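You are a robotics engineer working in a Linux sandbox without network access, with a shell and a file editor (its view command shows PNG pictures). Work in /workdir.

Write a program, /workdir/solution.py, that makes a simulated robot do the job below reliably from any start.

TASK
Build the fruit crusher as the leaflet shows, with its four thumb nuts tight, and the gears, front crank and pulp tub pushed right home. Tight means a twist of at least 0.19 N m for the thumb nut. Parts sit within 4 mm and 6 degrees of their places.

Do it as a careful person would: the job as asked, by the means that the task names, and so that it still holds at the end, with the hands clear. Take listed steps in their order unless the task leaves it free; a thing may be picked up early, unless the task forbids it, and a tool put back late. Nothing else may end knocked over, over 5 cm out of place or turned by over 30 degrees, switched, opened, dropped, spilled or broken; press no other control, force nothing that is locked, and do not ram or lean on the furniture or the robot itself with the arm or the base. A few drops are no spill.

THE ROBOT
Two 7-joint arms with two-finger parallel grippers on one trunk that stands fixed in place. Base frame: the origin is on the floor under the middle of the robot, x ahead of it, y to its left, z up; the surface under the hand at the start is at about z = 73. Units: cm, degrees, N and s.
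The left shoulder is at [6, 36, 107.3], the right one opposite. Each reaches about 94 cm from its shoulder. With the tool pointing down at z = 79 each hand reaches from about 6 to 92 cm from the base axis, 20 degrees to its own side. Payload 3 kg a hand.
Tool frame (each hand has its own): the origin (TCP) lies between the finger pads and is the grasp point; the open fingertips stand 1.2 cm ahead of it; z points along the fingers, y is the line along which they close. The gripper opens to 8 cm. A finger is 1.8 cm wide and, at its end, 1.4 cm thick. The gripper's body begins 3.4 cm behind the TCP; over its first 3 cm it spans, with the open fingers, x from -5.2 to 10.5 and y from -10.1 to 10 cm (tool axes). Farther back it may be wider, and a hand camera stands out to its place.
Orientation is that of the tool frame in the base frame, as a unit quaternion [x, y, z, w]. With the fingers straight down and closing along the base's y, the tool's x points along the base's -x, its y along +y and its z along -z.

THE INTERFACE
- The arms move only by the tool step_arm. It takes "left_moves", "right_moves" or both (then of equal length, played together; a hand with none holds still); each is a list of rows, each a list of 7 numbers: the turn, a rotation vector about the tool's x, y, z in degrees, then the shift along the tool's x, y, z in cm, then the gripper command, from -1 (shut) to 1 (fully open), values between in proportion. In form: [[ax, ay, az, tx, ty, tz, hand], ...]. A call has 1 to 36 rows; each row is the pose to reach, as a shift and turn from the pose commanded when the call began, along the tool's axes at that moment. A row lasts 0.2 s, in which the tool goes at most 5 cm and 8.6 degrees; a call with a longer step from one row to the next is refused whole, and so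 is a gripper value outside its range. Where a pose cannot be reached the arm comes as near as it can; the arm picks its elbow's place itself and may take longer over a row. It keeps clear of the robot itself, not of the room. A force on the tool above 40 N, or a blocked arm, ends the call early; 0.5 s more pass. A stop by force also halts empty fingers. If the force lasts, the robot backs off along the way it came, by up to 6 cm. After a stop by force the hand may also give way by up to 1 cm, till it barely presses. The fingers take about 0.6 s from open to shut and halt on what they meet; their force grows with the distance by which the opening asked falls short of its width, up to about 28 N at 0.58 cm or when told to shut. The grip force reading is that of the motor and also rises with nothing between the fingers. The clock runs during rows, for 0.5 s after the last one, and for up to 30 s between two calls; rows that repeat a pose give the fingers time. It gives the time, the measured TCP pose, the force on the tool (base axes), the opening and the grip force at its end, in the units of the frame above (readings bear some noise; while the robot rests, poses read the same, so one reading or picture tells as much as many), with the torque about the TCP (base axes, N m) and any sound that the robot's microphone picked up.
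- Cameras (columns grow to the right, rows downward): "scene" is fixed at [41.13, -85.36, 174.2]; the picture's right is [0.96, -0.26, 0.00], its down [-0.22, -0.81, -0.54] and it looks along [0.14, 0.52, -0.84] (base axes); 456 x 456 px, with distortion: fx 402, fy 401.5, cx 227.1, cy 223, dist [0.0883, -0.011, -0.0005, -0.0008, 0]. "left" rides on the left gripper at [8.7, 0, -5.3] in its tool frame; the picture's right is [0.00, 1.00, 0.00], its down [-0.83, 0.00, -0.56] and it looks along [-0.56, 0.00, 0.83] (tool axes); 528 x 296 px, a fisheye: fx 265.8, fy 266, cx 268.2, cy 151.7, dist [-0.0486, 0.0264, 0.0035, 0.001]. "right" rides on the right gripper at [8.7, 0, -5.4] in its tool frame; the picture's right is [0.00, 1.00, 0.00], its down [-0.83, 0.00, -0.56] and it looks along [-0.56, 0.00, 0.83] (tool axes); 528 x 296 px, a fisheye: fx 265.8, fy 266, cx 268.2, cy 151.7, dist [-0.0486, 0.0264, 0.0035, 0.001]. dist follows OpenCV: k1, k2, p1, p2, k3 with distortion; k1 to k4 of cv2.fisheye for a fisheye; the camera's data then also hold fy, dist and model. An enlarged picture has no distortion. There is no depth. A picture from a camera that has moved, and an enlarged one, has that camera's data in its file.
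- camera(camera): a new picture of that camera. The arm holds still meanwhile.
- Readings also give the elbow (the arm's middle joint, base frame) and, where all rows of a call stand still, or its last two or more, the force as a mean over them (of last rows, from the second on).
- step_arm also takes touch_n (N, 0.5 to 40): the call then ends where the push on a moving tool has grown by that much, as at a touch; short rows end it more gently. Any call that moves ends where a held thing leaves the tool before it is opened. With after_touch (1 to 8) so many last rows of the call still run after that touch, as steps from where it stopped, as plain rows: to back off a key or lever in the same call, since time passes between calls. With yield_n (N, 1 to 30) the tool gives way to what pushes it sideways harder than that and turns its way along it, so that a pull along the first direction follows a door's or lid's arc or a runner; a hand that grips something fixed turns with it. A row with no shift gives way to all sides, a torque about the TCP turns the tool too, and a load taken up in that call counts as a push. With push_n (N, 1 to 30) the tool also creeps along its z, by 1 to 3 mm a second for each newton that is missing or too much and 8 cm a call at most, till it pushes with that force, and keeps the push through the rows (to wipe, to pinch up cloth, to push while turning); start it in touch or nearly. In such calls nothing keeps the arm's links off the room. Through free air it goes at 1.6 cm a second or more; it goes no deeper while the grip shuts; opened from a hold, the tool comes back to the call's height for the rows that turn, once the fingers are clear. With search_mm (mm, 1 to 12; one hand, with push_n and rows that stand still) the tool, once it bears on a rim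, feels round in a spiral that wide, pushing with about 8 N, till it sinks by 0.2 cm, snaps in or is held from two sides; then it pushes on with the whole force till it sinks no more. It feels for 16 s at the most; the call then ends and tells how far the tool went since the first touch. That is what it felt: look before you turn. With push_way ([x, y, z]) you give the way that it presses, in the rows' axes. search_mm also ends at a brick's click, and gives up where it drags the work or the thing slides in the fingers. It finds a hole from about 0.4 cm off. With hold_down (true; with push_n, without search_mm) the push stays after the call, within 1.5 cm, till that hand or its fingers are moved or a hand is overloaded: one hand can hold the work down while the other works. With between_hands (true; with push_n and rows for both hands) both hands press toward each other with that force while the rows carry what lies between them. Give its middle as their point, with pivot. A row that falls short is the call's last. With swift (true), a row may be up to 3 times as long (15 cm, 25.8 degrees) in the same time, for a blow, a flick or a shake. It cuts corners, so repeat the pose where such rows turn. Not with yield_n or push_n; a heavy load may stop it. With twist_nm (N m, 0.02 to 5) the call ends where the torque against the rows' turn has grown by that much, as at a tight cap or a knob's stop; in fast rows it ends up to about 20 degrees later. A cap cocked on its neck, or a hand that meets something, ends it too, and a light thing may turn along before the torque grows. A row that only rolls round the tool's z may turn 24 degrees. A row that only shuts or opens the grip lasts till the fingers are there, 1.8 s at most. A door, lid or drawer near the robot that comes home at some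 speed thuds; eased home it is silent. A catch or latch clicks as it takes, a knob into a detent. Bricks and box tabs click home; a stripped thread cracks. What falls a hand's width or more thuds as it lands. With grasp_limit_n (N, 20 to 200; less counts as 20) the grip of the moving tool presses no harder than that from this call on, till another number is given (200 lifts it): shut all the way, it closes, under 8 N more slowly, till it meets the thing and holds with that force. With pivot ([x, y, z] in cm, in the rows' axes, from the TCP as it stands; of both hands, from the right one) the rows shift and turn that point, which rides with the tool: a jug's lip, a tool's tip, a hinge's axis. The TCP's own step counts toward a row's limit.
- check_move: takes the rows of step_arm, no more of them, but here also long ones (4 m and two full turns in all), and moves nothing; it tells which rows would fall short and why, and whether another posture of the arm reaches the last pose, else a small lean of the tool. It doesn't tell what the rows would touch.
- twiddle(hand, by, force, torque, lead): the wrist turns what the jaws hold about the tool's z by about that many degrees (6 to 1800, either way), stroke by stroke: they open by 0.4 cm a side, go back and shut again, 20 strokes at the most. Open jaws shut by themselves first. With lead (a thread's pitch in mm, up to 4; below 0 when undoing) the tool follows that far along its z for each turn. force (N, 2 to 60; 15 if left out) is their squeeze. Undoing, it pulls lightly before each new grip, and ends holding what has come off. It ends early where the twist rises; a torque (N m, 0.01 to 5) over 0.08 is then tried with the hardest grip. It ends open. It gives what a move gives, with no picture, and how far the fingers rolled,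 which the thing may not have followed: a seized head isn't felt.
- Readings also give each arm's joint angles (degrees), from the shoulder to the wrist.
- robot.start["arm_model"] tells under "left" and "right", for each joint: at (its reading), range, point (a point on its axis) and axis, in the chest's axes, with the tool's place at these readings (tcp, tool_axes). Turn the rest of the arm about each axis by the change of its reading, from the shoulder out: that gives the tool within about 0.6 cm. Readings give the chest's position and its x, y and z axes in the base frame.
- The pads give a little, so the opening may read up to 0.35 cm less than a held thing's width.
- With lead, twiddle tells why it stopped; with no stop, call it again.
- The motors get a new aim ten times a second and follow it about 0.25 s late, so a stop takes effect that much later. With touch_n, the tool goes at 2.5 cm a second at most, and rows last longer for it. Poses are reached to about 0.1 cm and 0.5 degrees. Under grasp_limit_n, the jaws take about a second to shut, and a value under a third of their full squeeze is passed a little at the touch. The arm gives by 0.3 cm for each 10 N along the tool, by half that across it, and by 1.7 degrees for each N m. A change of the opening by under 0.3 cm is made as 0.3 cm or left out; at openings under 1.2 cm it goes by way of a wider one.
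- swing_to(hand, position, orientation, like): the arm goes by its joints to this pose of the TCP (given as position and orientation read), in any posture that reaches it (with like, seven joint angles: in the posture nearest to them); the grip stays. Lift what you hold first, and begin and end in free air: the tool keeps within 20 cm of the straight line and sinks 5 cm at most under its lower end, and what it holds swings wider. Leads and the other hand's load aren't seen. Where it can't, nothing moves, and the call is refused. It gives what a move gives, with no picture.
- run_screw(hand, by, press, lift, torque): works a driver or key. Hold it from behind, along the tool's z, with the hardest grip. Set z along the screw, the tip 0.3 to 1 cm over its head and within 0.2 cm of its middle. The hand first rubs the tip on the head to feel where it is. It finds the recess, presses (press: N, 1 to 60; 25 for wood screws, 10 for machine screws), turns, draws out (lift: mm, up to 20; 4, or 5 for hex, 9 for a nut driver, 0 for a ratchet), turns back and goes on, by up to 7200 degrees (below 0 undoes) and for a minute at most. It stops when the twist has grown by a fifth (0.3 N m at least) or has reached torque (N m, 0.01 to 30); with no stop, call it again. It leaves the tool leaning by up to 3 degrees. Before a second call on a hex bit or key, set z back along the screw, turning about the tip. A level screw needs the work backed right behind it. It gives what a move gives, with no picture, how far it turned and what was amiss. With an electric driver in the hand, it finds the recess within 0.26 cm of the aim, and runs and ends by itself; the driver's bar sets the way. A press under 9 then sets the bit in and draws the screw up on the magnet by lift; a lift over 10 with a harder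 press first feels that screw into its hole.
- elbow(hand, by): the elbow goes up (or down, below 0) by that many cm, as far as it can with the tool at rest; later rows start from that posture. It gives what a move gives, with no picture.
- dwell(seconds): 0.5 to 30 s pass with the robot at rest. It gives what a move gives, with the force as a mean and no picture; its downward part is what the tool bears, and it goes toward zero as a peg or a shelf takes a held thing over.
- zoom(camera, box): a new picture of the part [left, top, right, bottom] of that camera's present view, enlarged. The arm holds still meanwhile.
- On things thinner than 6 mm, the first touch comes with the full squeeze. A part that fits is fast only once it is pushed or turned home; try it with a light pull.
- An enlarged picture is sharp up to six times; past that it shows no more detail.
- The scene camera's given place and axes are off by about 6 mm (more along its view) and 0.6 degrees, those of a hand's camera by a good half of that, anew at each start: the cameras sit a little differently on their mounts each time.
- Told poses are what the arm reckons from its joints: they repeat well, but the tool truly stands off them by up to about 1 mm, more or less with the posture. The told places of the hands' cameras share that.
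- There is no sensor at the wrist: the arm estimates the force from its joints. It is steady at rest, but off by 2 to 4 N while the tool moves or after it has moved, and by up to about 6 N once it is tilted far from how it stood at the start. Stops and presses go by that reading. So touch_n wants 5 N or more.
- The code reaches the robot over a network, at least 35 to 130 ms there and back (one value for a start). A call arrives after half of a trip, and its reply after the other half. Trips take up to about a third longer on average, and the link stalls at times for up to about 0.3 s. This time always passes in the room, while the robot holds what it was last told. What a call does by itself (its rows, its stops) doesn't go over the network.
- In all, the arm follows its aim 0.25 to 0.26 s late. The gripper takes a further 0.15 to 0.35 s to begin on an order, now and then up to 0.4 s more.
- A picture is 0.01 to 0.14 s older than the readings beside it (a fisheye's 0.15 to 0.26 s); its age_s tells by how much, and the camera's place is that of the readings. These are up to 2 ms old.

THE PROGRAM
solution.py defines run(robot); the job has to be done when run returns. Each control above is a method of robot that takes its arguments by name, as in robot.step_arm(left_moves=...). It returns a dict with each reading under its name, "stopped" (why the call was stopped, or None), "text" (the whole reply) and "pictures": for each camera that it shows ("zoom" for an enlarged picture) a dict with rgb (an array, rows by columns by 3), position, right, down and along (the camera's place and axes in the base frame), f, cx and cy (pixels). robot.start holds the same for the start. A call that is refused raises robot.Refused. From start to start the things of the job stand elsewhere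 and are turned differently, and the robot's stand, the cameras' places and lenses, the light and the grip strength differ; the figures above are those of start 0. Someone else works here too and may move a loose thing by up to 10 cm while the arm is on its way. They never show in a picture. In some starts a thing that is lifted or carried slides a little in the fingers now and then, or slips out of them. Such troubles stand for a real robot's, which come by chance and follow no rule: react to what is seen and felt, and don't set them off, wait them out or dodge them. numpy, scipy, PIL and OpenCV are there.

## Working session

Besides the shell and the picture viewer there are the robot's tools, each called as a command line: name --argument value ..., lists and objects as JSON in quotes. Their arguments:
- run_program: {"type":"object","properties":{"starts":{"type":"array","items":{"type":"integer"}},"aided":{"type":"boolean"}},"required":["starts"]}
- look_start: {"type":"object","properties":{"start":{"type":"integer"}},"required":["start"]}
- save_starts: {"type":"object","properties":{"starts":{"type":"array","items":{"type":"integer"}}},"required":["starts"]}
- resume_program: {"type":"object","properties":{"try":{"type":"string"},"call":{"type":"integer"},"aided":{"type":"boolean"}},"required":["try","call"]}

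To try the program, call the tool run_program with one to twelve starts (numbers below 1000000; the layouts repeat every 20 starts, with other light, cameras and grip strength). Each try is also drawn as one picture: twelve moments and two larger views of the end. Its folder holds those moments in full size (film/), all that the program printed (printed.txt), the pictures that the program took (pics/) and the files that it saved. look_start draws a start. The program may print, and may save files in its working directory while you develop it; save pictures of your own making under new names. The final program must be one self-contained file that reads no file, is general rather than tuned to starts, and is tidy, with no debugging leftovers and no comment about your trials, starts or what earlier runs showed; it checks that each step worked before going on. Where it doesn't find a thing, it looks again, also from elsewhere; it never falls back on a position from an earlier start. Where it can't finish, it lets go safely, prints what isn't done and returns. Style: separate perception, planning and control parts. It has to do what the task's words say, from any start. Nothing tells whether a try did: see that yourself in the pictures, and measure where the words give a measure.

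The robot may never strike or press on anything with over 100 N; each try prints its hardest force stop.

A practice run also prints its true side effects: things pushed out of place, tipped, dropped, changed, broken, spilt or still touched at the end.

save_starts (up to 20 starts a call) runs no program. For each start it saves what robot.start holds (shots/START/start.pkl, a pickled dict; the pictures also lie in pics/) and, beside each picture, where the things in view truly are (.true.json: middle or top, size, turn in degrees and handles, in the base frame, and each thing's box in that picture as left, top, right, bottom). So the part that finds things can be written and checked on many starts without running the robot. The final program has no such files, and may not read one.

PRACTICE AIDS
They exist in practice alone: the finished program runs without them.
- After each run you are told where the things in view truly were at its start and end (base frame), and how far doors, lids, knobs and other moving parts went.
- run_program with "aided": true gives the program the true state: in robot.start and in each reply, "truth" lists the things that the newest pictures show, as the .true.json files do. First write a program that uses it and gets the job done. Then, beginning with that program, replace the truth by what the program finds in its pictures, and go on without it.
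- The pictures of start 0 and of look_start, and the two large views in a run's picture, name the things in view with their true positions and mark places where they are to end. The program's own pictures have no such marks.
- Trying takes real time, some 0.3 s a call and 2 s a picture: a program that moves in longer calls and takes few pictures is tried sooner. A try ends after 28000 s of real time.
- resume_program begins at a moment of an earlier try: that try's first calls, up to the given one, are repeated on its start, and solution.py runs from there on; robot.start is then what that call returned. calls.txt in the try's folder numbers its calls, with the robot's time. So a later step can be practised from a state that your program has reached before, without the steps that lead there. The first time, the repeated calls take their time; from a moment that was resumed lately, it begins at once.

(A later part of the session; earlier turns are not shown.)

```bash
cd /workdir && cat src/55_handle.py
```

```text
class Handler:
    """Looks at, picks up, carries and lines up things, with one arm at a time."""

    def __init__(self, robot):
        self.robot = robot
        self.left, self.right = Arm(robot, "left"), Arm(robot, "right")
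        self.arm = self.left
        self.scene = Scene()
        self.planner = Planner(self.scene, [self.right, self.left])
        self.frames = {}
        self.headroom = 27
        self.load = self.grip = self.grasp = self.origin = None
        self.last_seen = []

    # ---- Moving ----

    def obstacles(self):
        return Obstacles(self.scene.level + self.headroom, self.scene.bodies(self.load))

    def movers(self, tool):
        held = [(self.load.shape, tool @ self.grasp)] if self.load else []
        return hand_bodies(tool, self.arm.opening) + held

    def travel(self, goal):
        """Goes over all things to a pose. A load is carried low, and lowered by feel."""
        arm = self.arm
        if self.load:
            path = self.planner.carrying_route(self.load, arm, goal, self.movers, self.obstacles())
            arm.follow(path[:-1], 0.6, 3)
            arm.close_in(goal, 14)
        else:
            arm.follow(route(arm, goal, self.movers, self.obstacles(), False))
        if abs(arm.joints[2]) > 30:
            arm.raise_elbow()

    def park(self):
        side = 1 if self.arm is self.left else -1
        spot = self.arm.kinematics.shoulder + [14, side * 40, 4]
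        if self.arm in self.frames:
            spot[1] = max(spot[1], self.frames[self.arm][1, 3] - TABLE_END)
        self.travel(hold(spot, side * 60))

    def unwind(self):
        """Turns a flipped shoulder back. The hand swings wide, so that is done high over the table."""
        if self.arm.flipped:
            self.travel(hold(self.arm.kinematics.shoulder + [41, 0, 8], 0))
            self.arm.unwind()

    def use(self, arm):
        if arm is not self.arm:
            self.unwind()
            self.park()
            self.arm = arm
            if arm in self.frames:
                self.scene.move_frame(self.frames[arm])
        self.unwind()

    def use_near(self, point):
        """Changes arms if the point is too far for the one in use."""
        def distance(arm):
            return np.linalg.norm((point - arm.kinematics.shoulder)[:2])

        self.use(self.arm if distance(self.arm) < 72 else min(self.frames, key=distance))

    # ---- Looking ----

    def look(self, target, distance, radius, yaw=None, lean=30):
        """A view of a ball about the target, or None if the arm can't get there."""
        yaw = self.arm.kinematics.bearing(target) if yaw is None else yaw
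        for pose in viewpoints(self.arm, self.obstacles(), target, distance, yaw, lean):
            self.travel(pose)
            return self.arm.picture(target, radius)
        return None

    def find_frame(self):
        self.use(self.right)
        for spot in ((58, -15), (58, 15), (58, -45)):
            wide = self.look([*spot, TABLE_Z], 50, 50, yaw=0, lean=20)
            for patch in wide.patches("green")[:2] if wide else ():
                view = self.look(wide.on_level(patch, TABLE_Z + 8), 40, 21, yaw=0)
                found = self.scene.sightings([view], Finder("frame"), 1) if view else []
                for pose, _ in found:
                    self.scene.add("frame", pose @ turn(Z, 180 * (pose[0, 0] < 0)))
                    return
        raise Setback("the frame is nowhere to be seen")

    def calibrate_camera(self):
        arm = self.arm
        target = apply(self.scene.frame, [0, 0, 10])
        bearing = arm.kinematics.bearing(target)
        side = 1 if arm is self.right else -1
        views = [self.look(target, 32, 15, bearing + side * swing, 10) for swing in (-70, 40, 150)]
        pads = []
        for opening in (6.5, 2.0):
            arm.set_jaws(opening)
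            pads.append(arm.picture(apply(arm.tool, PAD_MIDDLE * Z), opening / 2 + 2.4))
        arm.set_jaws(8)
        arm.correction, self.frames[arm] = calibrate([v for v in views if v], pads, self.scene.frame)
        note('calibrated', arm.side, arm.correction, to_twist(self.frames[arm]))  #D
        self.scene.move_frame(self.frames[arm])
        self.scene.level = np.mean([frame[2, 3] for frame in self.frames.values()])

    def overhead(self, target, swing=0):
        """A wide view from above, or None."""
        self.arm.jaws = 8
        yaw = self.arm.kinematics.bearing(target) + swing
        return self.look([*target[:2], self.scene.level], 47, 26, yaw)

    def sweep(self, swing=0):
        """Views of the arm's own half of the table."""
        for spot in STATIONS[self.arm.side]:
            yield self.overhead(apply(self.scene.frame, [*spot, 0]), swing)

    def views_of(self, target, radius):
        """A view from where the hand is and then, as more are wanted, from other sides."""
        yield self.arm.picture(target, radius)
        for swing in (50, -50):
            yaw = self.arm.kinematics.bearing(target) + swing
            if view := self.look(target, max(24, 2.5 * radius), radius, yaw, 20):
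                yield view

    def survey(self):
        if not self.scene.things:
            self.find_frame()
        views = []
        for arm in (self.right, self.left):
            self.use(arm)
            self.calibrate_camera()
            views += filter(None, self.sweep())
        self.scene.take_stock(views)
        self.seek()
        self.headroom = 6.5

    def lose(self, thing):
        self.scene.things.remove(thing)
        self.last_seen.append(thing.middle)

    def search_views(self):
        """Views of the places where things were lost, then of the whole table."""
        while self.last_seen:
            place = self.last_seen.pop()
            self.use_near(place)
            for swing in (0, 70, -70):
                yield self.overhead(place, swing)
        for swing in (0, 70):
            for arm in sorted(self.frames, key=lambda arm: arm is not self.arm):
                self.use(arm)
                yield from self.sweep(swing)

    def examine(self, kind, place):
        """Looks closely, from above and from two sides, at what may be a missing thing."""
        self.use_near(place)
        radius = SHAPES[kind].radius + 3.5
        bearing = self.arm.kinematics.bearing(place)
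        views = [self.look(place, max(26, 2.2 * radius), radius, bearing + swing, lean)
                 for swing, lean in ((0, 34), (60, 5), (-60, 5))]
        if any(views):
            self.scene.make_out(list(filter(None, views)), kind)

    def seek(self):
        """Looks for the things that the scene lacks, and checks on those that they may have knocked."""
        scene, views = self.scene, filter(None, self.search_views())
        checked, leads, examined = [], [], collections.defaultdict(list)

        def follow_up(least):
            for rating, kind, place in sorted(leads, key=lambda lead: -lead[0]):
                if (rating > least and kind in scene.missing() and len(examined[kind]) < 16
                        and all(np.linalg.norm((place - other)[:2]) > 3 for other in examined[kind])):
                    examined[kind].append(place)
                    self.examine(kind, place)

        while scene.missing() and (view := next(views, None)):
            for thing in scene.loose(*PINCHES):
                in_full_view = view.exposure(thing.shape, thing.pose, scene.bodies(thing)) > 0.8
                if in_full_view and thing not in checked:
                    checked.append(thing)
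                    self.locate(thing, view)
            leads += [(rating, kind, apply(pose, SHAPES[kind].middle)) for kind in scene.missing()
                      for pose, rating in scene.likenesses(view, kind) if scene.has_room(kind, pose)]
            follow_up(0.5)
        follow_up(0)
        if missing := scene.missing():
            raise Missing(f"no {' and no '.join(missing)} can be found")

    def locate(self, thing, view=None):
        """Measures a loose thing from close by. Tells whether it is still there."""
        view = view or self.arm.picture(thing.middle, thing.shape.radius + 1.5)
        swivel = min(4, np.degrees(0.2 / thing.shape.radius))
        slack = [0.25, 0.25, 0.06, 0.2, 3 if thing.kind in ("roller", "gear") else 0.2, swivel]
        pivot = shift(*thing.middle) @ turn(Z, heading(thing.pose[:3, 1]) - 90)
        pose, rating = search([view], thing.shape, thing.pose, slack, self.scene.bodies(thing), pivot)
        note('locate', thing.kind, twist_between(thing.pose, pose), rating)  #D
        show(view, [(thing.shape, pose)], self.scene.bodies(thing), f'locate {rating:.2f}')  #D
        thing.pose = pose
        if rating < SURE:
            self.lose(thing)
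        return rating >= SURE

    def measure_frame(self, view, *without):
        """Takes the frame's pose from a view, so that the arm's own errors drop out."""
        scene = self.scene
        scene.move_frame(self.frames[self.arm])
        pivot = shift(*self.arm.tool[:3, 3])
        pose, rating = search([view], SHAPES["frame"], scene.frame, [0.07] * 3 + [0.1] * 3,
                              scene.bodies(scene.things[0], *without), pivot)
        note('frame', twist_between(pivot, pose @ inverse(scene.frame) @ pivot), rating)  #D
        if rating > 0.35:
            scene.move_frame(pose)

    def measure_load(self, view):
        """Takes from a view how the load sits between the pads. A crank's hub can roll there."""
        tool, load = self.arm.tool, self.load
        pivot = tool @ shift(z=PAD_MIDDLE)
        give = np.array([1, 1, 1, 8, 1, 0.2] if load.kind == "crank" else 1)
        pose, rating = max((search([view], load.shape, tool @ self.grasp, give * slack,
                                   self.scene.bodies(load), pivot) for slack in (SNUG, SLIPPED)),
                           key=lambda result: result[1])
        note('load', load.kind, to_twist(inverse(tool) @ pose @ self.grip.pose), rating)  #D
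        show(view, [(load.shape, pose)], [], f'load {rating:.2f}')  #D
        if rating < SURE:
            raise Setback(f"the {load.kind} doesn't sit in the hand as it should")
        load.pose, self.grasp = pose, inverse(tool) @ pose

    def inspect(self, thing, slack, is_right=lambda place: True):
        """Measures a thing on the frame, and tells whether its place there is right.

        If it seems not to be, it is looked at from other sides too.
        """
        seen = False
        for widening, view in enumerate(self.views_of(thing.middle, thing.shape.radius + 3), 1):
            self.measure_frame(view)
            others = self.scene.bodies(thing)
            pose, rating = search([view], thing.shape, thing.pose, np.multiply(slack, widening),
                                  others, thing.pose)
            note('inspect', thing.kind, to_twist(inverse(self.scene.frame) @ pose), rating)  #D
            show(view, [(thing.shape, pose), others[0]], others[1:], f'inspect {rating:.2f}')  #D
            if rating > SURE:
                thing.pose, seen = pose, True
                if is_right(inverse(self.scene.frame) @ pose):
                    return True
        if not seen:
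            self.lose(thing)
            raise Setback(f"the {thing.kind} is not on the frame")
        return False

    # ---- Handling ----

    def pick(self, move):
        thing, grip = move.thing, move.grip
        self.use(move.arm)
        arm = self.arm
        arm.jaws = grip.width + SPARE_OPENING
        self.travel(thing.pose @ move.symmetry @ grip.pose @ shift(z=-HOVER))
        if not self.locate(thing):
            raise Setback(f"the {thing.kind} is not where it was")
        tool = thing.pose @ move.symmetry @ grip.pose
        arm.follow([tool @ shift(z=-4)], 0.5)
        arm.close_in(tool)
        arm.set_jaws(0)
        if not -0.5 < arm.opening - grip.width < 0.3:
            arm.set_jaws(max(arm.opening, grip.width) + 0.8)
            self.withdraw()
            (self.lose if thing.missed_before else self.locate)(thing)
            thing.missed_before = True
            raise Setback(f"the jaws missed the {thing.kind}")
        if thing.kind in SMALL_PARTS:  # A hard squeeze would flick these away, should they slip.
            arm.set_jaws(arm.opening - 0.22)
        self.load, self.grip, self.grasp = thing, grip, inverse(grip.pose)
        self.origin = arm.tool @ self.grasp
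        lift = [pose @ grip.pose for pose in way_out(thing.kind, grip, self.origin)]
        arm.follow(self.planner.in_from_edge(thing, arm, self.movers) or lift, 0.25)
        between = (apply(arm.tool @ self.grasp, thing.shape.middle) + arm.tool[:3, 3]) / 2
        self.measure_load(arm.picture(between, thing.shape.radius + 1))

    def let_go(self, spare=0.8):
        """Opens the jaws and draws the hand back. Returns what it held."""
        thing, self.load = self.load, None
        thing.pose = self.arm.tool @ self.grasp
        self.arm.set_jaws(self.grip.width + spare)
        self.withdraw()
        return thing

    def withdraw(self):
        """Draws the empty hand back along its fingers, as far as there is room."""
        arm = self.arm
        obstacles = Obstacles(self.scene.level, self.scene.bodies())
        poses = [arm.tool @ shift(z=-back) for back in (HOVER, 6, 4.5, 3)]
        roomy = [pose for pose, room in zip(poses, leeway(arm, obstacles, poses))
                 if room > 0 and obstacles.clearance(self.movers(pose)[2:], 0.3) >= 0.3]
        arm.follow(roomy[:1] or poses[-1:], 0.3)

    def set_down(self, goal):
        """Lowers the load onto the table through these poses. If turned over, it is sought anew."""
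        tools = [pose @ inverse(self.grasp) for pose in goal]
        self.travel(tools[0])
        self.arm.creep(tools[1:], 2.0)
        if (self.arm.tool - tools[-1])[2, 3] > 0.6:
            self.arm.missed.append(tools[-1])
            raise Setback(f"there is no room to set the {self.load.kind} down")
        thing = self.let_go()
        thing.pose, thing.bore_known = goal[-1], False
        turned_over = goal[-1][2, :3] @ self.origin[2, :3] < 0.9
        (self.lose if turned_over else self.locate)(thing)

    def carrying_to(self, place):
        """The tool pose that has the load at a place given in the frame's axes."""
        return self.scene.frame @ place @ inverse(self.grasp)

    def line_up(self, place, focus, radius):
        """Brings the load to a place on the frame by looking at both in one view."""
        if gap(self.arm.tool, self.carrying_to(place))[0] > 1:
            self.scene.move_frame(self.frames[self.arm])
            self.travel(self.carrying_to(shift(z=1.5) @ place))
        for tolerance in (0.25, 0.25, 0.35, 0.5, 0.5):
            view = self.arm.picture(apply(self.scene.frame, focus), radius)
            self.measure_load(view)
            self.measure_frame(view)
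            show(view, [(self.load.shape, self.load.pose), self.scene.bodies()[0]], self.scene.bodies(self.load)[1:], 'line up')  #D
            goal = self.carrying_to(place)
            distance, angle = gap(self.arm.tool, goal)
            note('line up', twist_between(self.arm.tool, goal))  #D
            if max(distance, angle / 6) < tolerance:
                return
            self.arm.creep([goal], 2.0)
        raise Setback(f"the {self.load.kind} can't be lined up")

    def slide(self, *places, speed=0.8, touch=9):
        """Eases the load through places on the frame. Returns how far off the last one it ends."""
        self.arm.creep([self.carrying_to(place) for place in places], speed, touch)
        note('slide', to_twist(inverse(self.scene.frame @ places[-1]) @ self.arm.tool @ self.grasp), self.arm.stopped)  #D
        return (inverse(self.scene.frame) @ self.arm.tool @ self.grasp - places[-1])[:3, 3]

    def ease_in(self, entry, way, run_up, depth, focus, radius, force=9):
        """Slides the load `depth` past the place where it begins to engage, feeling round a snag."""
        def along(distance, aside=np.zeros(3)):
            return shift(*distance * way + aside) @ entry

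        across = np.eye(3)[way == 0]
        for reach in (0, 0.12, 0.22):
            self.line_up(along(-run_up), focus, radius)
            for aside in ring(reach, 0, 6 if reach else 1, 150 * reach)[:, :2] @ across:
                self.slide(along(-0.3, aside), speed=1.2)
                if self.slide(along(0.55, aside), speed=0.5) @ way > -0.25:
                    rest = self.slide(along(depth, aside / 2), speed=11 / force, touch=force)
                    if rest @ way > -0.2 - force / 60:
                        return
                self.slide(along(-0.3, aside), speed=1.5, touch=25)
            self.slide(along(-run_up), speed=1.5, touch=25)
        raise Setback(f"the {self.load.kind} won't go in")

    def begin(self, stroke):
        """Brings the empty hand down to the start of a stroke. Returns the stroke's other poses."""
        if stroke is None:
            raise Setback("the hand can't get at the part")
        self.use(stroke.arm)
        self.arm.jaws = stroke.opening
        above, *poses = (self.scene.frame @ pose for pose in stroke.path)
        self.travel(above)
        self.arm.close_in(poses[0])
        return poses

    def pinch(self, stroke):
        """Shuts the jaws on a thing at the start of a stroke, and opens them at its end."""
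        onward = self.begin(stroke)[1:]
        self.arm.set_jaws(0)
        if onward:
            self.arm.creep(onward, 2.0, 14)
        self.arm.set_jaws(stroke.opening)
        self.withdraw()

    def shove(self, stroke, force=0):
        """Pushes along a stroke; with a force, on past its end until that force is met.

        Returns how far short of the end it stopped, and whether a force stopped it.
        """
        start, end = self.begin(stroke)
        arm, way = self.arm, unit((end - start)[:3, 3])
        if force:
            arm.creep([shift(*-0.3 * way) @ end], 1.5, 8)
            met = not arm.creep([shift(*1.8 * way) @ end], 0.45, force)
        else:
            met = not arm.creep([end], 1.5, 15)
        short = (end - arm.tool)[:3, 3] @ way
        note('shoved', short, arm.force, met)  #D
        arm.play([shift(*-back * way) @ arm.tool for back in (0.4, 0.8)])
        self.withdraw()
        return short, met

    def recover(self):
        """Gets the hand empty and clear after a setback."""
        arm, load = self.arm, self.load
        arm.read(self.robot.dwell(seconds=1))
        if load:
            arm.set_jaws(0)
        if load and arm.opening < max(0.05, self.grip.width - 0.9):
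            load.pose, self.load = arm.tool @ self.grasp, None
            self.lose(load)
        if self.obstacles().clearance(self.movers(arm.tool)) < 2:
            arm.creep([shift(z=4) @ arm.tool], 2.5, 25)
        if self.load:
            grip = self.grip._replace(pose=inverse(self.grasp))
            try:
                self.set_down(self.planner.put_away(load, arm, grip, self.origin))
            except Setback:
                if not (self.load and arm.stopped):
                    raise
                self.lose(self.let_go())
```

```bash
cd /workdir && cat src/60_job.py; cat dev/t_routes.py
```

```text
# ======================================================================================
# The job
# ======================================================================================

ATTEMPTS, SEARCHES = 6, 2
NUT_TORQUE, NUT_PITCH_MM, PRESS_FORCE = 0.34, 1.5, 30
ROUND_NUT = 3.85  # The opening at which the jaws pass round a nut's head.
MESH = -15  # The gears mesh where the rolls of the two shafts add up to this.
AT_SHAFT_END = [tilted(90, -25), tilted(90, -35), tilted(270, 25), tilted(270, 35)]


def on_shaft(end, y=0.0, roll=0.0):
    return shift(end * SHAFT_X, y, SHAFT_Z) @ turn(Y, roll)


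class Builder(Handler):
    """The leaflet's steps. Places are given in the frame's axes.

    Each step checks its own result, and can be begun again after a setback.
    """

    def fetch(self, kind, way_in):
        """Takes up a part so that it can go its way in; one that lies badly is shifted first."""
        for _ in range(8):
            self.seek()
            for thing in self.scene.loose(kind):
                if kind == "gear" and slant(kind, thing.pose) <= 45 and not thing.bore_known:
                    self.read_bore(thing)
            goal = [self.scene.frame @ place for place in way_in]
            action = self.planner.next_action(kind, goal)
            if action is None:
                for thing in self.scene.loose(kind):
                    self.lose(thing)
                raise Setback(f"no {kind} can be brought to its place")
            note('action', type(action).__name__, action.arm.side, kind, action.thing.middle, action.cost, 'direct' if getattr(action, 'goal', None) is goal else 'DETOUR')  #D
            if isinstance(action, Stroke):
                self.slide_part(action)
                continue
            self.pick(action)
            if action.goal is goal:
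                return
            self.set_down(action.goal)
        raise Setback(f"the {kind} can't be taken up the right way")

    def slide_part(self, stroke):
        """Draws a part between the fingers or pushes it. Only a bar is sure to go straight."""
        thing = stroke.thing
        start, end = (self.scene.frame @ pose for pose in stroke.path[1:])
        way = (end - start)[:3, 3]
        if 0 < stroke.opening < 8:
            self.pinch(stroke)
        else:
            way -= (0.4 + self.shove(stroke)[0]) * unit(way)
        thing.pose = shift(*way) @ thing.pose
        (self.locate if thing.kind == "bar" else self.lose)(thing)

    def leave_on_frame(self, place, spare=0.8):
        """Lets the load go, expecting it to settle at a place."""
        self.load.fitted = True
        thing = self.let_go(spare)
        thing.pose = self.scene.frame @ place
        return thing

    def confirm(self, thing, seat, slack, axis=Z):
        """Checks by eye that a part sits in its seat. One that doesn't counts as loose again."""
        def seated(place):
            tilt = np.degrees(np.linalg.norm(place[:3, :3] @ axis - axis))
            return gap(place, seat)[0] < 0.28 and tilt < 3

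        if not self.inspect(thing, slack, seated):
            thing.fitted = False
            raise Setback(f"the {thing.kind} doesn't sit right")

    def press_home(self, thing, home, face, way, attitudes, opening, slack, rearing=0):
        """Pushes a part with the fingertips on its `face` until it stops, and checks where that is."""
        rest = home - (inverse(self.scene.frame) @ thing.pose)[:3, 3]
        paths = pushes(home + face, way, max(rest @ way, 0) + 0.7, attitudes, rearing)
        short, stopped = self.shove(self.planner.stroke(thing, paths, opening), PRESS_FORCE)
        thing.pose = shift(*self.scene.frame[:3, :3] @ (rest - max(short, 0) * way)) @ thing.pose
        if not (self.inspect(thing, slack, lambda at: (home - at[:3, 3]) @ way < 0.2) and stopped):
            raise Setback(f"the {thing.kind} is not right home")

    # ---- Blocks, rollers and bars ----

    def fit_block(self, end, side):
        seat = shift(end * SHAFT_X, side * WALL_Y, NOTCH_FLOOR + 1.3)
        block = self.scene.fitted_at("block", seat)
        if block is None:
            self.fetch("block", [shift(z=4.5) @ seat, seat])
            self.ease_in(shift(z=2.6) @ seat, -Z, 0.8, 2.7, seat[:3, 3] + 2 * Z, 5)
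            block = self.leave_on_frame(seat)
        self.confirm(block, seat, [0.1, 0.1, 0.1, 1, 1, 1])

    def fit_roller(self, end):
        """The roller only just fits between the blocks. So its far end is rested on the far
        block, and its near end is swung down, dipped in and drawn to the near block."""
        def resting(tilt):
            return (shift(end * SHAFT_X, BODY_Y + 0.55, WALL_TOP + 0.05) @ turn(X, -tilt)
                    @ shift(0, -BODY_Y, 2.28))

        seat = on_shaft(end, 0, MESH / 2)
        roller = self.scene.fitted_at("roller", seat)
        if roller is None:
            hang = next((tilt for tilt in range(HANG, 30, -8)
                         if self.planner.reaches("roller", shift(z=6) @ resting(tilt + 5), seat)), 30)
            self.fetch("roller", [shift(z=4) @ resting(hang), resting(hang / 2), resting(-5), seat])
            self.line_up(shift(z=2.5) @ resting(hang), seat[:3, 3] + [0, -1, 2], 13)
            self.slide(shift(z=1) @ resting(hang - 10), resting(hang - 15), speed=1.5)
            self.slide(*map(resting, np.linspace(hang - 15, -5, 7)[1:]), speed=2, touch=15)
            drawn = shift(y=-0.8) @ resting(-5)
            y = drawn[1, 3] + self.slide(drawn, speed=0.5, touch=12)[1]
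            if self.slide(shift(0, y + 0.45, -0.05) @ seat, touch=15)[2] > 1.2:
                raise Setback("the roller won't go in")
            roller = self.leave_on_frame(seat)
        self.confirm(roller, seat, [0.1, 0.15, 0.2, 1.5, 4, 0.5], Y)

    def fit_bar(self, side):
        """The rollers leave the fingers no room, so the bar slides the last bit by itself."""
        seat = shift(0, side * WALL_Y, WALL_TOP + 0.5)
        bar = self.scene.fitted_at("bar", seat)
        if bar is None:
            self.fetch("bar", [shift(z=4.5) @ seat, shift(z=1.4) @ seat])
            entry = shift(z=STUD_TOP - WALL_TOP) @ seat
            depth = 1.9 - 0.3 * abs(self.grip.pose[0, 3])
            focus = apply(entry @ self.grip.pose, [4.5 + max(0, self.grasp[0, 3]), 0, 1])
            self.ease_in(entry, -Z, 0.8, depth, focus, 9)
            bar = self.leave_on_frame(seat)
        self.confirm(bar, seat, [0.1, 0.1, 0.2, 0.5, 1.5, 0.5])

    # ---- Nuts ----

    def start_nut(self, entry):
        """Sets a nut on its stud. The jaws stay shut on it."""
        self.fetch("nut", [shift(z=2.4) @ entry, entry])
        self.line_up(shift(z=0.9) @ entry, entry[:3, 3] - Z, 5)
        slip = to_twist(self.grasp @ self.grip.pose)
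        if abs(slip[0]) > 0.25 or abs(slip[2]) > 0.5 or abs(slip[4]) > 4:
            raise Setback("the nut sits askew in the fingers")
        self.slide(shift(z=0.3) @ entry)
        self.slide(shift(z=-1.4) @ entry, speed=0.4, touch=6)
        nut, self.load = self.load, None
        nut.fitted, nut.pose = True, self.arm.tool @ self.grasp
        return nut

    def fit_nut(self, end, side):
        seat = shift(end * STUD_X, side * WALL_Y, WALL_TOP + 2.6)
        nut = self.scene.fitted_at("nut", seat)
        if nut is None:
            nut = self.start_nut(shift(*seat[:2, 3], STUD_TOP + 1.6))
        else:
            place = shift(*seat[:2, 3], (inverse(self.scene.frame) @ nut.pose)[2, 3])
            grips = sorted(FITTING_GRIPS["nut"], key=lambda grip: grip.cost)
            paths = [[shift(z=5) @ place @ grip.pose, place @ grip.pose] for grip in grips]
            self.begin(self.planner.stroke(nut, paths, ROUND_NUT))
        drop = (nut.pose - self.scene.frame @ seat)[2, 3]
        tight = self.arm.screw(NUT_TORQUE, NUT_PITCH_MM, drop, ROUND_NUT)
        nut.pose = self.scene.frame @ seat
        self.withdraw()
        slack = [0.05, 0.05, 0.4, 0.5, 0.5, 0.1]
        if not (self.inspect(nut, slack, lambda at: gap(at, seat)[0] < 0.25) and tight):
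            raise Setback("the nut is not tight on its bar")

    # ---- Gears and crank ----

    def shaft_roll(self, end):
        """Measures how far the square of a shaft is turned about y."""
        self.use(self.right)
        view = self.look(apply(self.scene.frame, [end * SHAFT_X, -9.5, SHAFT_Z]), 19, 4, 60, -5)
        if view:
            place = self.scene.frame @ on_shaft(end, 0, MESH / 2)
            others = self.scene.bodies(self.scene.fitted_at("roller", on_shaft(end)))
            pose, rating = search([view], SHAFT, place, [0.1, 0.1, 0.1, 0.1, 20, 0.1], others, place)
            note('shaft', to_twist(inverse(place) @ pose) + [0, 0, 0, 0, MESH / 2, 0], rating)  #D
            show(view, [(SHAFT, pose)], others, f'shaft {rating:.2f}')  #D
            if rating > SURE:
                return wrap(to_twist(inverse(place) @ pose)[4], 90) + MESH / 2
        raise Setback("the shaft's square can't be made out")

    def turn_shaft(self, end, wanted, tolerance):
        """Brings a shaft near a roll by pinching its square. Returns the roll that it has."""
        for _ in range(3):
            roll = self.shaft_roll(end)
            if abs(roll - wanted) < tolerance:
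                return roll
            paths = [[shift(z=5) @ tool, tool] for yaw, lean in ((90, -18), (270, 18))
                     for tool in [on_shaft(end, -9.9, wanted) @ hold((0, 0, 0), yaw, lean)]]
            self.pinch(self.planner.stroke(self.scene.fitted_at("roller", on_shaft(end)), paths, 2))
            tolerance += 2
        raise Setback("the shaft won't stay as it is turned")

    def read_bore(self, gear):
        """Finds how a gear's square hole is turned, which its twelve teeth don't tell."""
        self.use_near(gear.middle)
        for tool in face_views(self.arm, self.obstacles(), gear)[:4]:
            self.travel(tool)
            view = self.arm.picture(gear.middle, 4.5)
            if not self.locate(gear, view):
                break
            others = self.scene.bodies(gear)
            poses = [gear.pose @ turn(Y, roll) for roll in (0, 30, 60)]
            ratings = [fit([view], BORE, pose, [0.04] * 3 + [0.1, 1, 0.1], others, pose)[1]
                       for pose in poses]
            note('bore', np.array(ratings))  #D
            show(view, [(BORE, poses[np.argmax(ratings)])], others, 'bore')  #D
            if max(ratings) > np.median(ratings) + 0.2:
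                gear.pose, gear.bore_known = poses[np.argmax(ratings)], True
                return
        raise Setback("the gear's hole can't be made out")

    def fit_gear(self, end):
        home, slack = on_shaft(end, SHOULDER_Y - 0.695), [0.05, 0.3, 0.05, 0.5, 4, 0.5]
        gear = self.scene.fitted_at("gear", home)
        if gear is None:
            mate = self.scene.fitted_at("gear", on_shaft(-end, SHOULDER_Y))
            roll = self.turn_shaft(end, MESH - self.shaft_roll(-end) if mate else MESH / 2, 5)
            entry = on_shaft(end, SHAFT_END_Y - 0.695, roll)
            self.fetch("gear", [shift(y=-0.9) @ entry, shift(y=1.75) @ entry])
            self.ease_in(entry, Y, 0.9, 1.75, [end * SHAFT_X, -9, SHAFT_Z], 6)
            gear = self.leave_on_frame(shift(y=1.75) @ entry, 0.5)
            self.inspect(gear, slack)
        self.press_home(gear, home[:3, 3], -0.695 * Y, Y, AT_SHAFT_END, 1.8, slack)

    def fit_crank(self):
        home, slack = on_shaft(-1, SHOULDER_Y - 1.39), [0.05, 0.3, 0.05, 0.5, 30, 0.5]
        crank = self.scene.fitted_at("crank", home)
        if crank is None:
            self.seek()
            flip = 180 * (self.scene.loose("crank")[0].pose[2, 2] < 0)
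            entry = on_shaft(-1, SHAFT_END_Y, self.turn_shaft(-1, MESH / 2, 9) + flip)
            self.fetch("crank", [shift(y=-1.1) @ entry, shift(y=1.7) @ entry])
            self.ease_in(entry, Y, 1.1, 1.85, apply(entry, [2, -0.6, 0]), 8, PRESS_FORCE)
            crank = self.leave_on_frame(on_shaft(-1, SHAFT_END_Y + 1.5, 80))
            self.inspect(crank, slack)
        self.press_home(crank, home[:3, 3], -2.9 * Y, Y, AT_SHAFT_END, 0, slack)

    def hang_crank(self):
        """Leads the crank's handle between the jaws until it hangs straight down."""
        crank, aim = self.scene.fitted_at("crank", on_shaft(-1)), 90
        for tolerance in (2, 2, 2.5, 3, 4):
            if crank is None:
                break
            roll = to_twist(inverse(self.scene.frame) @ crank.pose)[4]
            if abs(roll - 90) < tolerance:
                return
            aim += np.clip(90 - roll, -5, 5)
            handles = [apply(on_shaft(-1, SHOULDER_Y - 1.39, angle), [7, -6.2, 0])
                       for angle in np.linspace(roll, aim, 4)]
            paths = [[hold(point + lift * Z, yaw, lean) for point in (handles[0] + 4 * Z, *handles)]
                     for lift in (0, 0.55) for yaw, lean in ((90, -20), (270, 35), (270, 45))]
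            self.arm.creep(self.begin(self.planner.stroke(crank, paths, 3.4))[1:], 1.5)
            self.arm.set_jaws(2.2)
            self.arm.set_jaws(3.4)
            crank.pose = crank.pose @ turn(Y, 90 - roll)
            self.withdraw()
            self.inspect(crank, [0.05, 0.1, 0.05, 0.5, 6, 0.5])
        raise Setback("the crank doesn't hang straight down")

    # ---- Hopper and tub ----

    def fit_hopper(self):
        seat = shift(z=SEAT_TOP)
        hopper = self.scene.fitted_at("hopper", seat)
        if hopper is None:
            self.fetch("hopper", [shift(z=3.5) @ seat, seat])
            self.ease_in(shift(z=RIM_TOP), -Z, 1.3, 0.85, [0, 0, SEAT_TOP + 3], 14)
            hopper = self.leave_on_frame(seat)
        self.confirm(hopper, seat, [0.15, 0.15, 0.2, 1.5, 1.5, 1])

    def fit_tub(self):
        """The tub goes in nose down, which keeps the wrist off the robot's own shoulders."""
        home, rest = shift(0.2, 0, BOARD_TOP), shift(-8.4, 0, BOARD_TOP)
        tub = self.scene.fitted_at("tub", home)
        if tub is None:
            entry = shift(-10.8, 0, BOARD_TOP + 0.45) @ turn(Y, 12) @ shift(-6.4)
            self.fetch("tub", [shift(-1.1, 0, 2) @ entry, shift(4.5) @ entry, rest])
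            self.ease_in(entry, X, 1.1, 4.5, [-13, 0, 5], 12)
            if self.slide(shift(z=0.45) @ rest, rest, speed=1.2)[0] < -0.5:
                raise Setback("the tub won't go in")
            tub = self.leave_on_frame(rest)
        attitudes = [turn(X, roll) @ tilted(0, -30) for roll in (0, 10, -10, 18, -18)]
        self.press_home(tub, home[:3, 3], np.array([-10, 0, 3.0]), X, attitudes, 0,
                        [0.3, 0.2, 0.05, 0.2, 0.2, 1.5], 2.2)

    # ---- The whole ----

    def steps(self):
        ends, sides = {1: "rear", -1: "front"}, {1: "left", -1: "right"}
        corners = {(end, side): f"{ends[end]} {sides[side]}" for side in SIGNS for end in SIGNS}
        return ([("finding the parts", self.survey)]
                + [(f"{name} bearing block", self.fit_block, *at) for at, name in corners.items()]
                + [(f"{name} roller", self.fit_roller, end) for end, name in ends.items()]
                + [(f"{name} keeper bar", self.fit_bar, side) for side, name in sides.items()]
                + [(f"{name} thumb nut", self.fit_nut, *at) for at, name in corners.items()]
                + [(f"{name} gear", self.fit_gear, end) for end, name in ends.items()]
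                + [("crank", self.fit_crank), ("crank straight down", self.hang_crank),
                   ("hopper", self.fit_hopper), ("pulp tub", self.fit_tub)])

    def attempt(self, name, step, *where):
        """Does a step, anew after each setback. Tells whether it is done."""
        troubles = []
        while len(troubles) < ATTEMPTS and troubles.count(Missing) < SEARCHES:
            try:
                if troubles:
                    self.recover()
                step(*where)
                return True
            except (Setback, self.robot.Refused) as trouble:
                print(f"{name}: {trouble}")
                troubles.append(type(trouble))
                note('SETBACK', name, trouble)  #D
        return False

    def stand_clear(self):
        if self.load:
            self.recover()
        self.park()


def run(robot):
    builder = Builder(robot)
    left_over = list(itertools.dropwhile(lambda step: builder.attempt(*step), builder.steps()))
    builder.attempt("standing clear", builder.stand_clear)
    if left_over:
        print("Not done:", ", ".join(step[0] for step in left_over))
    else:
        print("The fruit crusher is built.")
"""Draws the carry routes of small parts: red = usual, green/blue = chosen (blue where high)."""
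__name__='x'; exec(open('/workdir/dev/fake.py').read())
_cr=Planner.carrying_route; REC=[]
def cr(p,thing,arm,goal,movers,ob):
    t0=time.process_time(); r=_cr(p,thing,arm,goal,movers,ob); dt=time.process_time()-t0
    if thing.kind in SMALL_PARTS and np.linalg.norm((goal-arm.tool)[:2,3])>6:
        u=route(arm,goal,movers,ob,True); P=[np.array([arm.tool,*x])[:,:3,3] for x in (u,r)]
        REC.append((thing.kind,P,[p._risk(thing,x) for x in P],dt,arm.side))
    return r
Planner.carrying_route=cr
for k in map(int,sys.argv[1:]):
    b=restore(srun(k),1); b.__class__=Dry; B[0]=b; b.extra=[]; REC.clear(); flags=[]
    for n,(name,f,*a) in list(enumerate(b.steps()))[1:15]:
        OUT.clear()
        try: f(*a)
        except Setback as e: OUT.append(f'[FAIL({e})]'); b.load=None
        flags+=[name.split()[-1][:3]+o for o in OUT if o[0]=='[' and 'edge' not in o]
    sc=5; ims=[]
    for kinds in (('block',),('nut','gear')):
        im=topmap(restore(srun(k),1),[],str(k),sc); Pp=lambda p:np.round(np.c_[(58-p[:,1])*sc,(102-p[:,0])*sc]).astype(np.int32)
        e=b.scene.frame[0,3]-TABLE_FRONT; cv2.polylines(im,[Pp(np.array([[e,60],[e,-70]]))],False,(0,0,0))
        for kind,(u,r),risk,dt,side in REC:
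            if kind in kinds:
                cv2.polylines(im,[Pp(u)],False,(120,120,255),1,cv2.LINE_AA)
                for p,q in zip(r,r[1:]): cv2.polylines(im,[Pp(np.array([p,q]))],False,(0,170,0) if q[2]<83 else (255,60,0),2,cv2.LINE_AA)
        y0=int((102-b.scene.frame[0,3]-25)*sc); ims.append(im[max(y0,0):max(y0,0)+55*sc])
    cv2.imwrite(f'/tmp/rt_{k:02d}.png',np.hstack(ims))
    print(k,' '.join(f'{kind[0]}{side[0].upper()}{r[0]:.1f}>{r[1]:.1f}' for kind,_,r,dt,side in REC),f'cpu {max(x[3] for x in REC):.1f}',*flags,flush=True)
```

```bash
cd /workdir && cat dev/fake.py && cat dev/env.py | head -80 && cat dev/dry.sh
```

```text
# offline kinematic dry run: fake.py K... (layouts)
exec(open('/workdir/dev/env.py').read())
OUT=[]
def note(*a):
    if a[0]=='detour': OUT.append(f'[det {a[1]} {a[2]:.0f}]')
    if a[0]=='action': OUT.append(f"{a[2][0].upper()}{a[5]:.1f}"+('' if a[6]=='direct' else '~' if a[1]=='Move' else '>'))
B=[None]
def play(arm,poses,**o):
    b=B[0]; J,room=arm.kinematics.solve(poses)
    if room.min()<0: OUT.append(f'[unreach {int((room<0).sum())}/{len(poses)}{"END" if room[-1]<0 else ""}]')
    sr=arm.kinematics.shoulder_room(J).min()
    if sr<-0.5: OUT.append(f'[shoulder {sr:.1f}]')
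    jump=np.abs(np.diff(np.vstack([arm.joints,J])[np.r_[True,room>0]],axis=0))
    if len(jump) and jump.max()>60: OUT.append(f'[jump j{jump.max(0).argmax()+1} {jump.max():.0f}]')
    if 'touch_n' not in o and len(poses)>2:
        ob=Obstacles(b.scene.level,b.scene.bodies(b.load))
        c=[ob.clearance(hand_bodies(p,max(arm.jaws,arm.opening)),1) for p in poses]
        if min(c[1:])<0: OUT.append(f'[hit {min(c):.1f}@{int(np.argmin(c))}/{len(c)}]')
    arm.tool,arm.joints,arm.stopped=poses[-1],J[-1],''
    arm.opening=max(arm.jaws,b.grip.width if b.load else getattr(b,'_w',0))
Arm.play=play
Arm.picture=lambda *a:1
Arm.raise_elbow=lambda a:None
Arm.unwind=lambda a:None
def screw(a,*x): a.jaws=a.opening=3.85; return True
Arm.screw=screw
_edge=Planner.in_from_edge
def edge(p,thing,arm,movers):
    r=_edge(p,thing,arm,movers); berth=TABLE_FRONT+apply(inverse(p.scene.frame),thing.middle)[0]
    if thing.kind in SMALL_PARTS and berth<=5: OUT.append(f'[edge {berth:.1f}+{(r[-1]-r[0])[0,3] if r else 0:.1f}]')
    return r
Planner.in_from_edge=edge
class Dry(Builder):
    def locate(s,*a): return True
    def lose(s,*a): pass
    def measure_load(s,*a): pass
    def measure_frame(s,*a): pass
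    def inspect(s,t,*a): return True
    def pick(s,m):
        s.use(m.arm); s._w=m.grip.width; Builder.pick(s,m); s._w=0
    def set_down(s,goal):
        s.extra.append((s.load.shape,goal[-1],(255,0,255))); t=s.load; Builder.set_down(s,goal)
        if t.kind in ('block','nut'):
            sl=slant(t.kind,t.pose); want=0 if sl<45 else 180 if sl>135 else 90 if t.kind=='block' else 76
            if abs(sl-want)>2:
                m=t.middle; p=turn(unit(np.cross(Z,t.pose[:3,2])),want-sl)@t.pose; p[:3,3]=m; t.pose=shift(z=s.scene.level-bounds(t.shape,p)[0][2])@p; OUT.append(f'({sl:.0f})')
    def shove(s,st,force=0):
        OUT.append('s'+(f'{st.arm.side[0].upper()}{st.cost:.1f}' if st else '?')); 
        if st: s.scene.things.remove(st.thing)
        try: Builder.shove(s,st,0)
        finally:
            if st: s.scene.things.append(st.thing)
        return 0,True
    def shaft_roll(s,end):
        s.use(s.right)
        if not s.look(apply(s.scene.frame,[end*SHAFT_X,-9.5,SHAFT_Z]),19,4,60,-5): OUT.append('[no shaft view]')
        return -7.5
    def read_bore(s,g):
        s.use(s.right); g.bore_known=True
        if abs(g.pose[1,1])>0.3 and g.pose[1,1]<0: g.pose=g.pose@turn(Y,30)
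if __name__=='__main__':
  ims=[]
  for k in map(int,sys.argv[1:]):
    b=restore(srun(k),1); b.__class__=Dry; B[0]=b; b.extra=[]; t0=time.time(); line=[]
    for n,(name,f,*a) in list(enumerate(b.steps()))[1:]:
        OUT.clear()
        try: f(*a)
        except Setback as e:
            OUT.append(f'FAIL({e})'); b.load=None
        line.append(name.split()[-1][:3]+':'+','.join(OUT))
    print(k,f'{time.time()-t0:.0f}s',' '.join(line),flush=True)
    cv2.imwrite(f'/tmp/dry_{k:02d}.png',topmap(restore(srun(k),1),b.extra,str(k)))
def upto(k,n):
    b=restore(srun(k),1); b.__class__=Dry; B[0]=b; b.extra=[]
    for name,f,*a in b.steps()[1:n]:
        try: f(*a)
        except Setback as e: b.load=None
    return b
import os
os.environ['OMP_NUM_THREADS']=os.environ['OPENBLAS_NUM_THREADS']='1'
import json,sys,glob,time,pickle
for _f in sorted(glob.glob('/workdir/src/*.py')): exec(compile(open(_f).read(),_f,'exec'))
np.set_printoptions(suppress=True,linewidth=160)
def load(f):
    c=json.load(open(f[:-4]+'.json'));c['rgb']=cv2.imread(f)[:,:,::-1].copy();v=View(c,np.eye(4),8);v.name=f;return v
def draw(v,items,sc=1.0,txt=None):
    im=cv2.resize(v.rgb[:,:,::-1],None,fx=sc,fy=sc,interpolation=cv2.INTER_CUBIC if sc>1 else cv2.INTER_AREA)
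    for k,(sh,T) in enumerate(items):
        _,px,_,_=v.edges_of(sh,T,[o for j,o in enumerate(items) if j!=k])
        for p in px: cv2.circle(im,tuple(np.round(((p+.5)*sc-.5)*16).astype(int)),8,(255,0,255),-1,cv2.LINE_AA,4)
    if txt: cv2.putText(im,txt,(3,14),0,0.45,(0,0,255),1)
    return im
def tile(ims,cols,out):
    ims=list(ims)
    while len(ims)%cols: ims.append(np.zeros_like(ims[0]))
    cv2.imwrite(out,np.vstack([np.hstack(ims[i:i+cols]) for i in range(0,len(ims),cols)]))
def loadrun(run):
    run=run if '/' in run else glob.glob(f'/workdir/runs/{run}*')[0]
    recs=[]
    with open(run+'/views.pkl','rb') as f:
        while True:
            try: recs.append(pickle.load(f))
            except EOFError: break
    files=sorted(glob.glob(run+'/pics/*_zoom.png'),key=lambda f:int(f.split('/')[-1].split('_')[0]))[-len(recs):]
    out=[]
    for f,r in zip(files,recs):
        v=load(f); v.__dict__.update(r); v.screens=hand_bodies(v.tool,v.opening)[:3]; v.pose=v.corrected(r['correction'] if r['correction'].shape==(6,) else np.zeros(6)); out.append(v)
    return out
def note(*a): pass
NAMES={'bearing block':'block','fluted roller':'roller','gear':'gear','keeper bar':'bar','crank':'crank','hopper':'hopper','pulp tub':'tub','thumb nut':'nut'}
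def truth(start):
    seen={}
    for f in glob.glob(f'/workdir/shots/{start%20}/pics/*.true.json'):
        for t in json.load(open(f))['things']: seen[(t['name'],tuple(t['centre']))]=(NAMES[t['name']],np.array(t['centre']),t['yaw'])
    return list(seen.values())
FRAMES=[(60,-20),(60,-15),(45,-10),(60,-10),(60,-15),(55,-15),(65,-15),(50,-10),(55,-5),(55,-5),(55,-5),(60,-5),(45,-5),(60,-25),(55,-10),(60,-20),(60,-5),(75,-15),(45,-25),(65,-25)]
def survey_views(run):
    V=loadrun(run); fr=np.load(os.path.dirname(V[0].name)+'/../frame.npy'); fr=shift(*fr[:3,3])@turn(Z,heading(fr[:3,0])); out=[]
    for side in ('left','right'):
        W=[v for v in V if v.side==side]; pads=[v for v in W if v.opening<7]; k=W.index(pads[-1]); fv=[v for v in W[k+1:k+5] if v.focal>505]
        c,f=calibrate(fv,pads,fr)
        for v in W:
            if v not in pads: v.pose=v.corrected(c); out.append(v)
    return out,f
def show(*a): pass
def keep_view(*a): pass
class FakeRobot: pass
def restore(run, step):
    d=pickle.load(open(sorted(glob.glob(f'/workdir/runs/{run}*/state_{step:02d}_*.pkl'))[-1],'rb'))
    r=FakeRobot(); r.start=dict(d['start'],pictures=d['pics']); b=Builder(r)
    for a in (b.left,b.right): a.__dict__.update(d['arms'][a.side]); b.frames[a]=d['frames'][a.side]
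    b.arm,b.scene.level,b.headroom=getattr(b,d['arm']),d['level'],d['headroom']
    for t in d['things']: b.scene.things.append(Thing(t['kind'],t['pose'])); b.scene.things[-1].__dict__.update(t)
    b.headroom=b.headroom or 6.5
    b.scene.footprints = d.get('footprints', np.vstack([apply(t.pose, t.shape.corners)[:, :2] for t in b.scene.things]))
    return b
def shown(run):
    run=glob.glob(f'/workdir/runs/{run}*')[0]; out={}
    with open(run+'/shown.pkl','rb') as f:
        while True:
            try: d=pickle.load(f); out[d['call']]=d
            except EOFError: break
    return out
def srun(k): return f'{24+k//10:03d}_start{100+k}'
def topmap(b, extra=(), txt='', sc=3.6):
    im=np.full((int(90*sc),int(130*sc),3),255,np.uint8)
    P=lambda p:np.round(np.c_[(58-p[:,1])*sc,(102-p[:,0])*sc]).astype(np.int32)
    col={'block':(0,120,255),'nut':(0,0,0),'gear':(0,200,230),'frame':(0,130,0),'crank':(0,130,0)}
    for a in (b.left,b.right):
        for r in (27,80): cv2.circle(im,tuple(P(a.kinematics.shoulder[None])[0].tolist()),int(r*sc),(255,200,200) if a is b.left else (200,200,255),1,cv2.LINE_AA)
    for t in b.scene.things:
        for s in t.shape.solids: cv2.polylines(im,[cv2.convexHull(P(apply(t.pose,s)))],True,col.get(t.kind,(110,110,110)),1,cv2.LINE_AA)
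    for sh,T,c in extra:
        for s in sh.solids: cv2.polylines(im,[cv2.convexHull(P(apply(T,s)))],True,c,1,cv2.LINE_AA)
    cv2.putText(im,txt,(3,16),0,0.55,(0,0,255),1); cv2.rectangle(im,(0,0),im.shape[1::-1],(0,0,0))
    return im
def why(b,thing,tools,opening):
    out=[]
#!/bin/bash
# dry.sh : dry run of all 20 layouts, flags only
cd /workdir
(python3 dev/fake.py 0 1 2 3 4 5 6 7 8 9 > /tmp/d1.txt 2>&1 & python3 dev/fake.py 10 11 12 13 14 15 16 17 18 19 > /tmp/d2.txt 2>&1; wait); cat /tmp/d1.txt /tmp/d2.txt | python3 -c "
import sys,re
for l in sys.stdin:
    w=re.split(r' (?=[a-z]{3}:)',l.strip()); print(w[0],*[x for x in w[1:] if '[' in x or 'FAIL' in x],end=' | ')"
```

```bash
cd /workdir && cat src/10_geometry.py | head -200
```

```text
"""Builds the fruit crusher of the leaflet with a two-armed robot.

The file has six parts: geometry, the kit's models, perception, planning, control and the job.
Lengths are in cm, angles in degrees and forces in N. A pose is a 4 x 4 matrix.
"""
import collections
import functools
import itertools

import cv2
import numpy as np
from scipy.interpolate import interp1d
from scipy.spatial import ConvexHull
from scipy.spatial.transform import Rotation

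# ======================================================================================
# Geometry
# ======================================================================================

X, Y, Z = np.eye(3)


def shift(x=0.0, y=0.0, z=0.0):
    pose = np.eye(4)
    pose[:3, 3] = x, y, z
    return pose


def turn(axis, angle=1.0):
    pose = np.eye(4)
    pose[:3, :3] = cv2.Rodrigues(np.radians(np.asarray(axis, float) * angle))[0]
    return pose


def inverse(pose):
    out = np.eye(4)
    out[:3, :3] = pose[:3, :3].T
    out[:3, 3] = -pose[:3, :3].T @ pose[:3, 3]
    return out


def apply(pose, points):
    return np.asarray(points, float) @ pose[:3, :3].T + pose[:3, 3]


def from_axes(origin, axes):
    pose = shift(*origin)
    pose[:3, :3] = Rotation.from_matrix(np.transpose(axes)).as_matrix()
    return pose


def nudged(pose, twist):
    """The pose after a twist (a shift and a rotation vector) in base axes at its own origin."""
    out = turn(twist[3:]) @ pose
    out[:3, 3] = pose[:3, 3] + twist[:3]
    return out


def from_twist(twist):
    return shift(*twist[:3]) @ turn(twist[3:])


def to_twist(pose):
    return np.r_[pose[:3, 3], Rotation.from_matrix(pose[:3, :3]).as_rotvec(degrees=True)]


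def twist_between(start, goal):
    spin = Rotation.from_matrix(goal[:3, :3] @ start[:3, :3].T)
    return np.r_[goal[:3, 3] - start[:3, 3], spin.as_rotvec(degrees=True)]


def blend(start, goal, fraction):
    return nudged(start, fraction * twist_between(start, goal))


def gap(first, second):
    """The distance and the angle between two poses."""
    twist = twist_between(first, second)
    return np.linalg.norm(twist[:3]), np.linalg.norm(twist[3:])


def heading(direction):
    return np.degrees(np.arctan2(direction[1], direction[0]))


def wrap(angle, period=360.0):
    return (angle + period / 2) % period - period / 2


def unit(vectors):
    return vectors / np.maximum(np.linalg.norm(vectors, axis=-1, keepdims=True), 1e-9)


def box(xs, ys, zs):
    """The corners of a box; each side is a pair of limits or a half width."""
    spans = [(-s, s) if np.isscalar(s) else s for s in (xs, ys, zs)]
    return np.array(list(itertools.product(*spans)), float)


def ring(radius, z, sides=32, phase=0.0):
    angles = np.radians(phase) + np.arange(sides) * 2 * np.pi / sides
    return np.c_[radius * np.cos(angles), radius * np.sin(angles), np.full(sides, float(z))]


def lathe(*profile, sides=32):
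    """The corners of a convex body of revolution about z, from (radius, z) pairs."""
    return np.vstack([ring(radius, z, sides) for radius, z in profile])


def square(half, z):
    return ring(half * np.sqrt(2), z, 4, 45)


def outside_by(hull, points):
    """How far each point lies outside a flat convex hull, negative inside."""
    return (points[..., :2] @ hull.equations[:, :2].T + hull.equations[:, 2]).max(axis=-1)


class Shape:
    """A rigid thing made of convex solids.

    `marks` are closed loops on its faces, such as the rims of holes, each with its face's normal.
    """

    def __init__(self, solids, marks=(), step=0.25):
        self.solids = [np.asarray(solid, float) for solid in solids]
        self.corners = np.vstack(self.solids)
        self.middle = (self.corners.min(axis=0) + self.corners.max(axis=0)) / 2
        self.radius = np.linalg.norm(self.corners - self.middle, axis=1).max()
        hulls = [ConvexHull(solid) for solid in self.solids]
        faces = [np.unique(hull.equations.round(6) + 0.0, axis=0) for hull in hulls]
        self.planes = np.vstack(faces)
        self.first_plane = np.cumsum([0] + [len(f) for f in faces[:-1]])
        edges = [edge for hull in hulls for edge in self._hull_edges(hull)]
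        self.lines = np.array([edge[:2] for edge in edges])
        samples = self._sample(edges, step)
        samples = samples[self._on_crease(samples)]
        loops = [(a, b, normal, normal) for loop, normal in marks
                 for a, b in zip(loop, np.roll(loop, -1, axis=0))]
        sharp = np.einsum("ij,ij->i", samples[:, 2], samples[:, 3]) < 0.92
        if loops:
            samples = np.vstack([samples, self._sample(loops, step)])
        self.sharp = np.r_[sharp, np.ones(len(samples) - len(sharp), bool)]
        self.points, self.tangents = samples[:, 0], samples[:, 1]
        self.normals = samples[:, 2:]

    @staticmethod
    def _hull_edges(hull):
        for face, neighbours in enumerate(hull.neighbors):
            for corner, other in enumerate(neighbours):
                normals = hull.equations[[face, other], :3]
                if other > face and normals[0] @ normals[1] < 0.9999:
                    yield (*hull.points[np.delete(hull.simplices[face], corner)], *normals)

    @staticmethod
    def _sample(edges, step):
        """Rows of (point, tangent as long as the piece of edge it stands for, two normals)."""
        rows = []
        for start, end, first, second in edges:
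            count = max(1, int(round(np.linalg.norm(end - start) / step)))
            piece = (end - start) / count
            rows += [(start + piece * (k + 0.5), piece, first, second) for k in range(count)]
        return np.array(rows)

    def _on_crease(self, samples):
        """False for edges that lie buried, or flush with a neighbouring solid."""
        points, first, second = samples[:, 0], samples[:, 2], samples[:, 3]
        across, out = unit(first - second) * 0.02, unit(first + second) * 0.02
        filled = sum((self.distance(points + d) < 0).astype(int) for d in (across, -across, out))
        return filled % 2 == 0

    def distance(self, points):
        """A lower bound of each point's distance from the shape, negative inside."""
        heights = points @ self.planes[:, :3].T + self.planes[:, 3]
        return np.maximum.reduceat(heights, self.first_plane, axis=1).min(axis=1)

    def hides(self, eye, points, swell=-0.01):
        """Whether the shape, grown by `swell`, stands between the eye and each point."""
        if not len(points):
            return np.zeros(0, bool)
        heights = points @ self.planes[:, :3].T + self.planes[:, 3] - swell
        rates = (eye - points) @ self.planes[:, :3].T
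        rates[np.abs(rates) < 1e-9] = 1e-9
        crossing = -heights / rates
        enter = np.maximum.reduceat(np.where(rates < 0, crossing, 0), self.first_plane, axis=1)
        leave = np.minimum.reduceat(np.where(rates > 0, crossing, 1), self.first_plane, axis=1)
        return (np.maximum(enter, 0) < np.minimum(leave, 1)).any(axis=1)

    def outline(self, eye):
        """The indices of the edge samples that show from the eye."""
        facing = np.einsum("ijk,ik->ij", self.normals, eye - self.points) > 0
        shown = np.flatnonzero((self.sharp & facing.any(axis=1)) | (facing[:, 0] != facing[:, 1]))
        return shown[~self.hides(eye, self.points[shown])]
```

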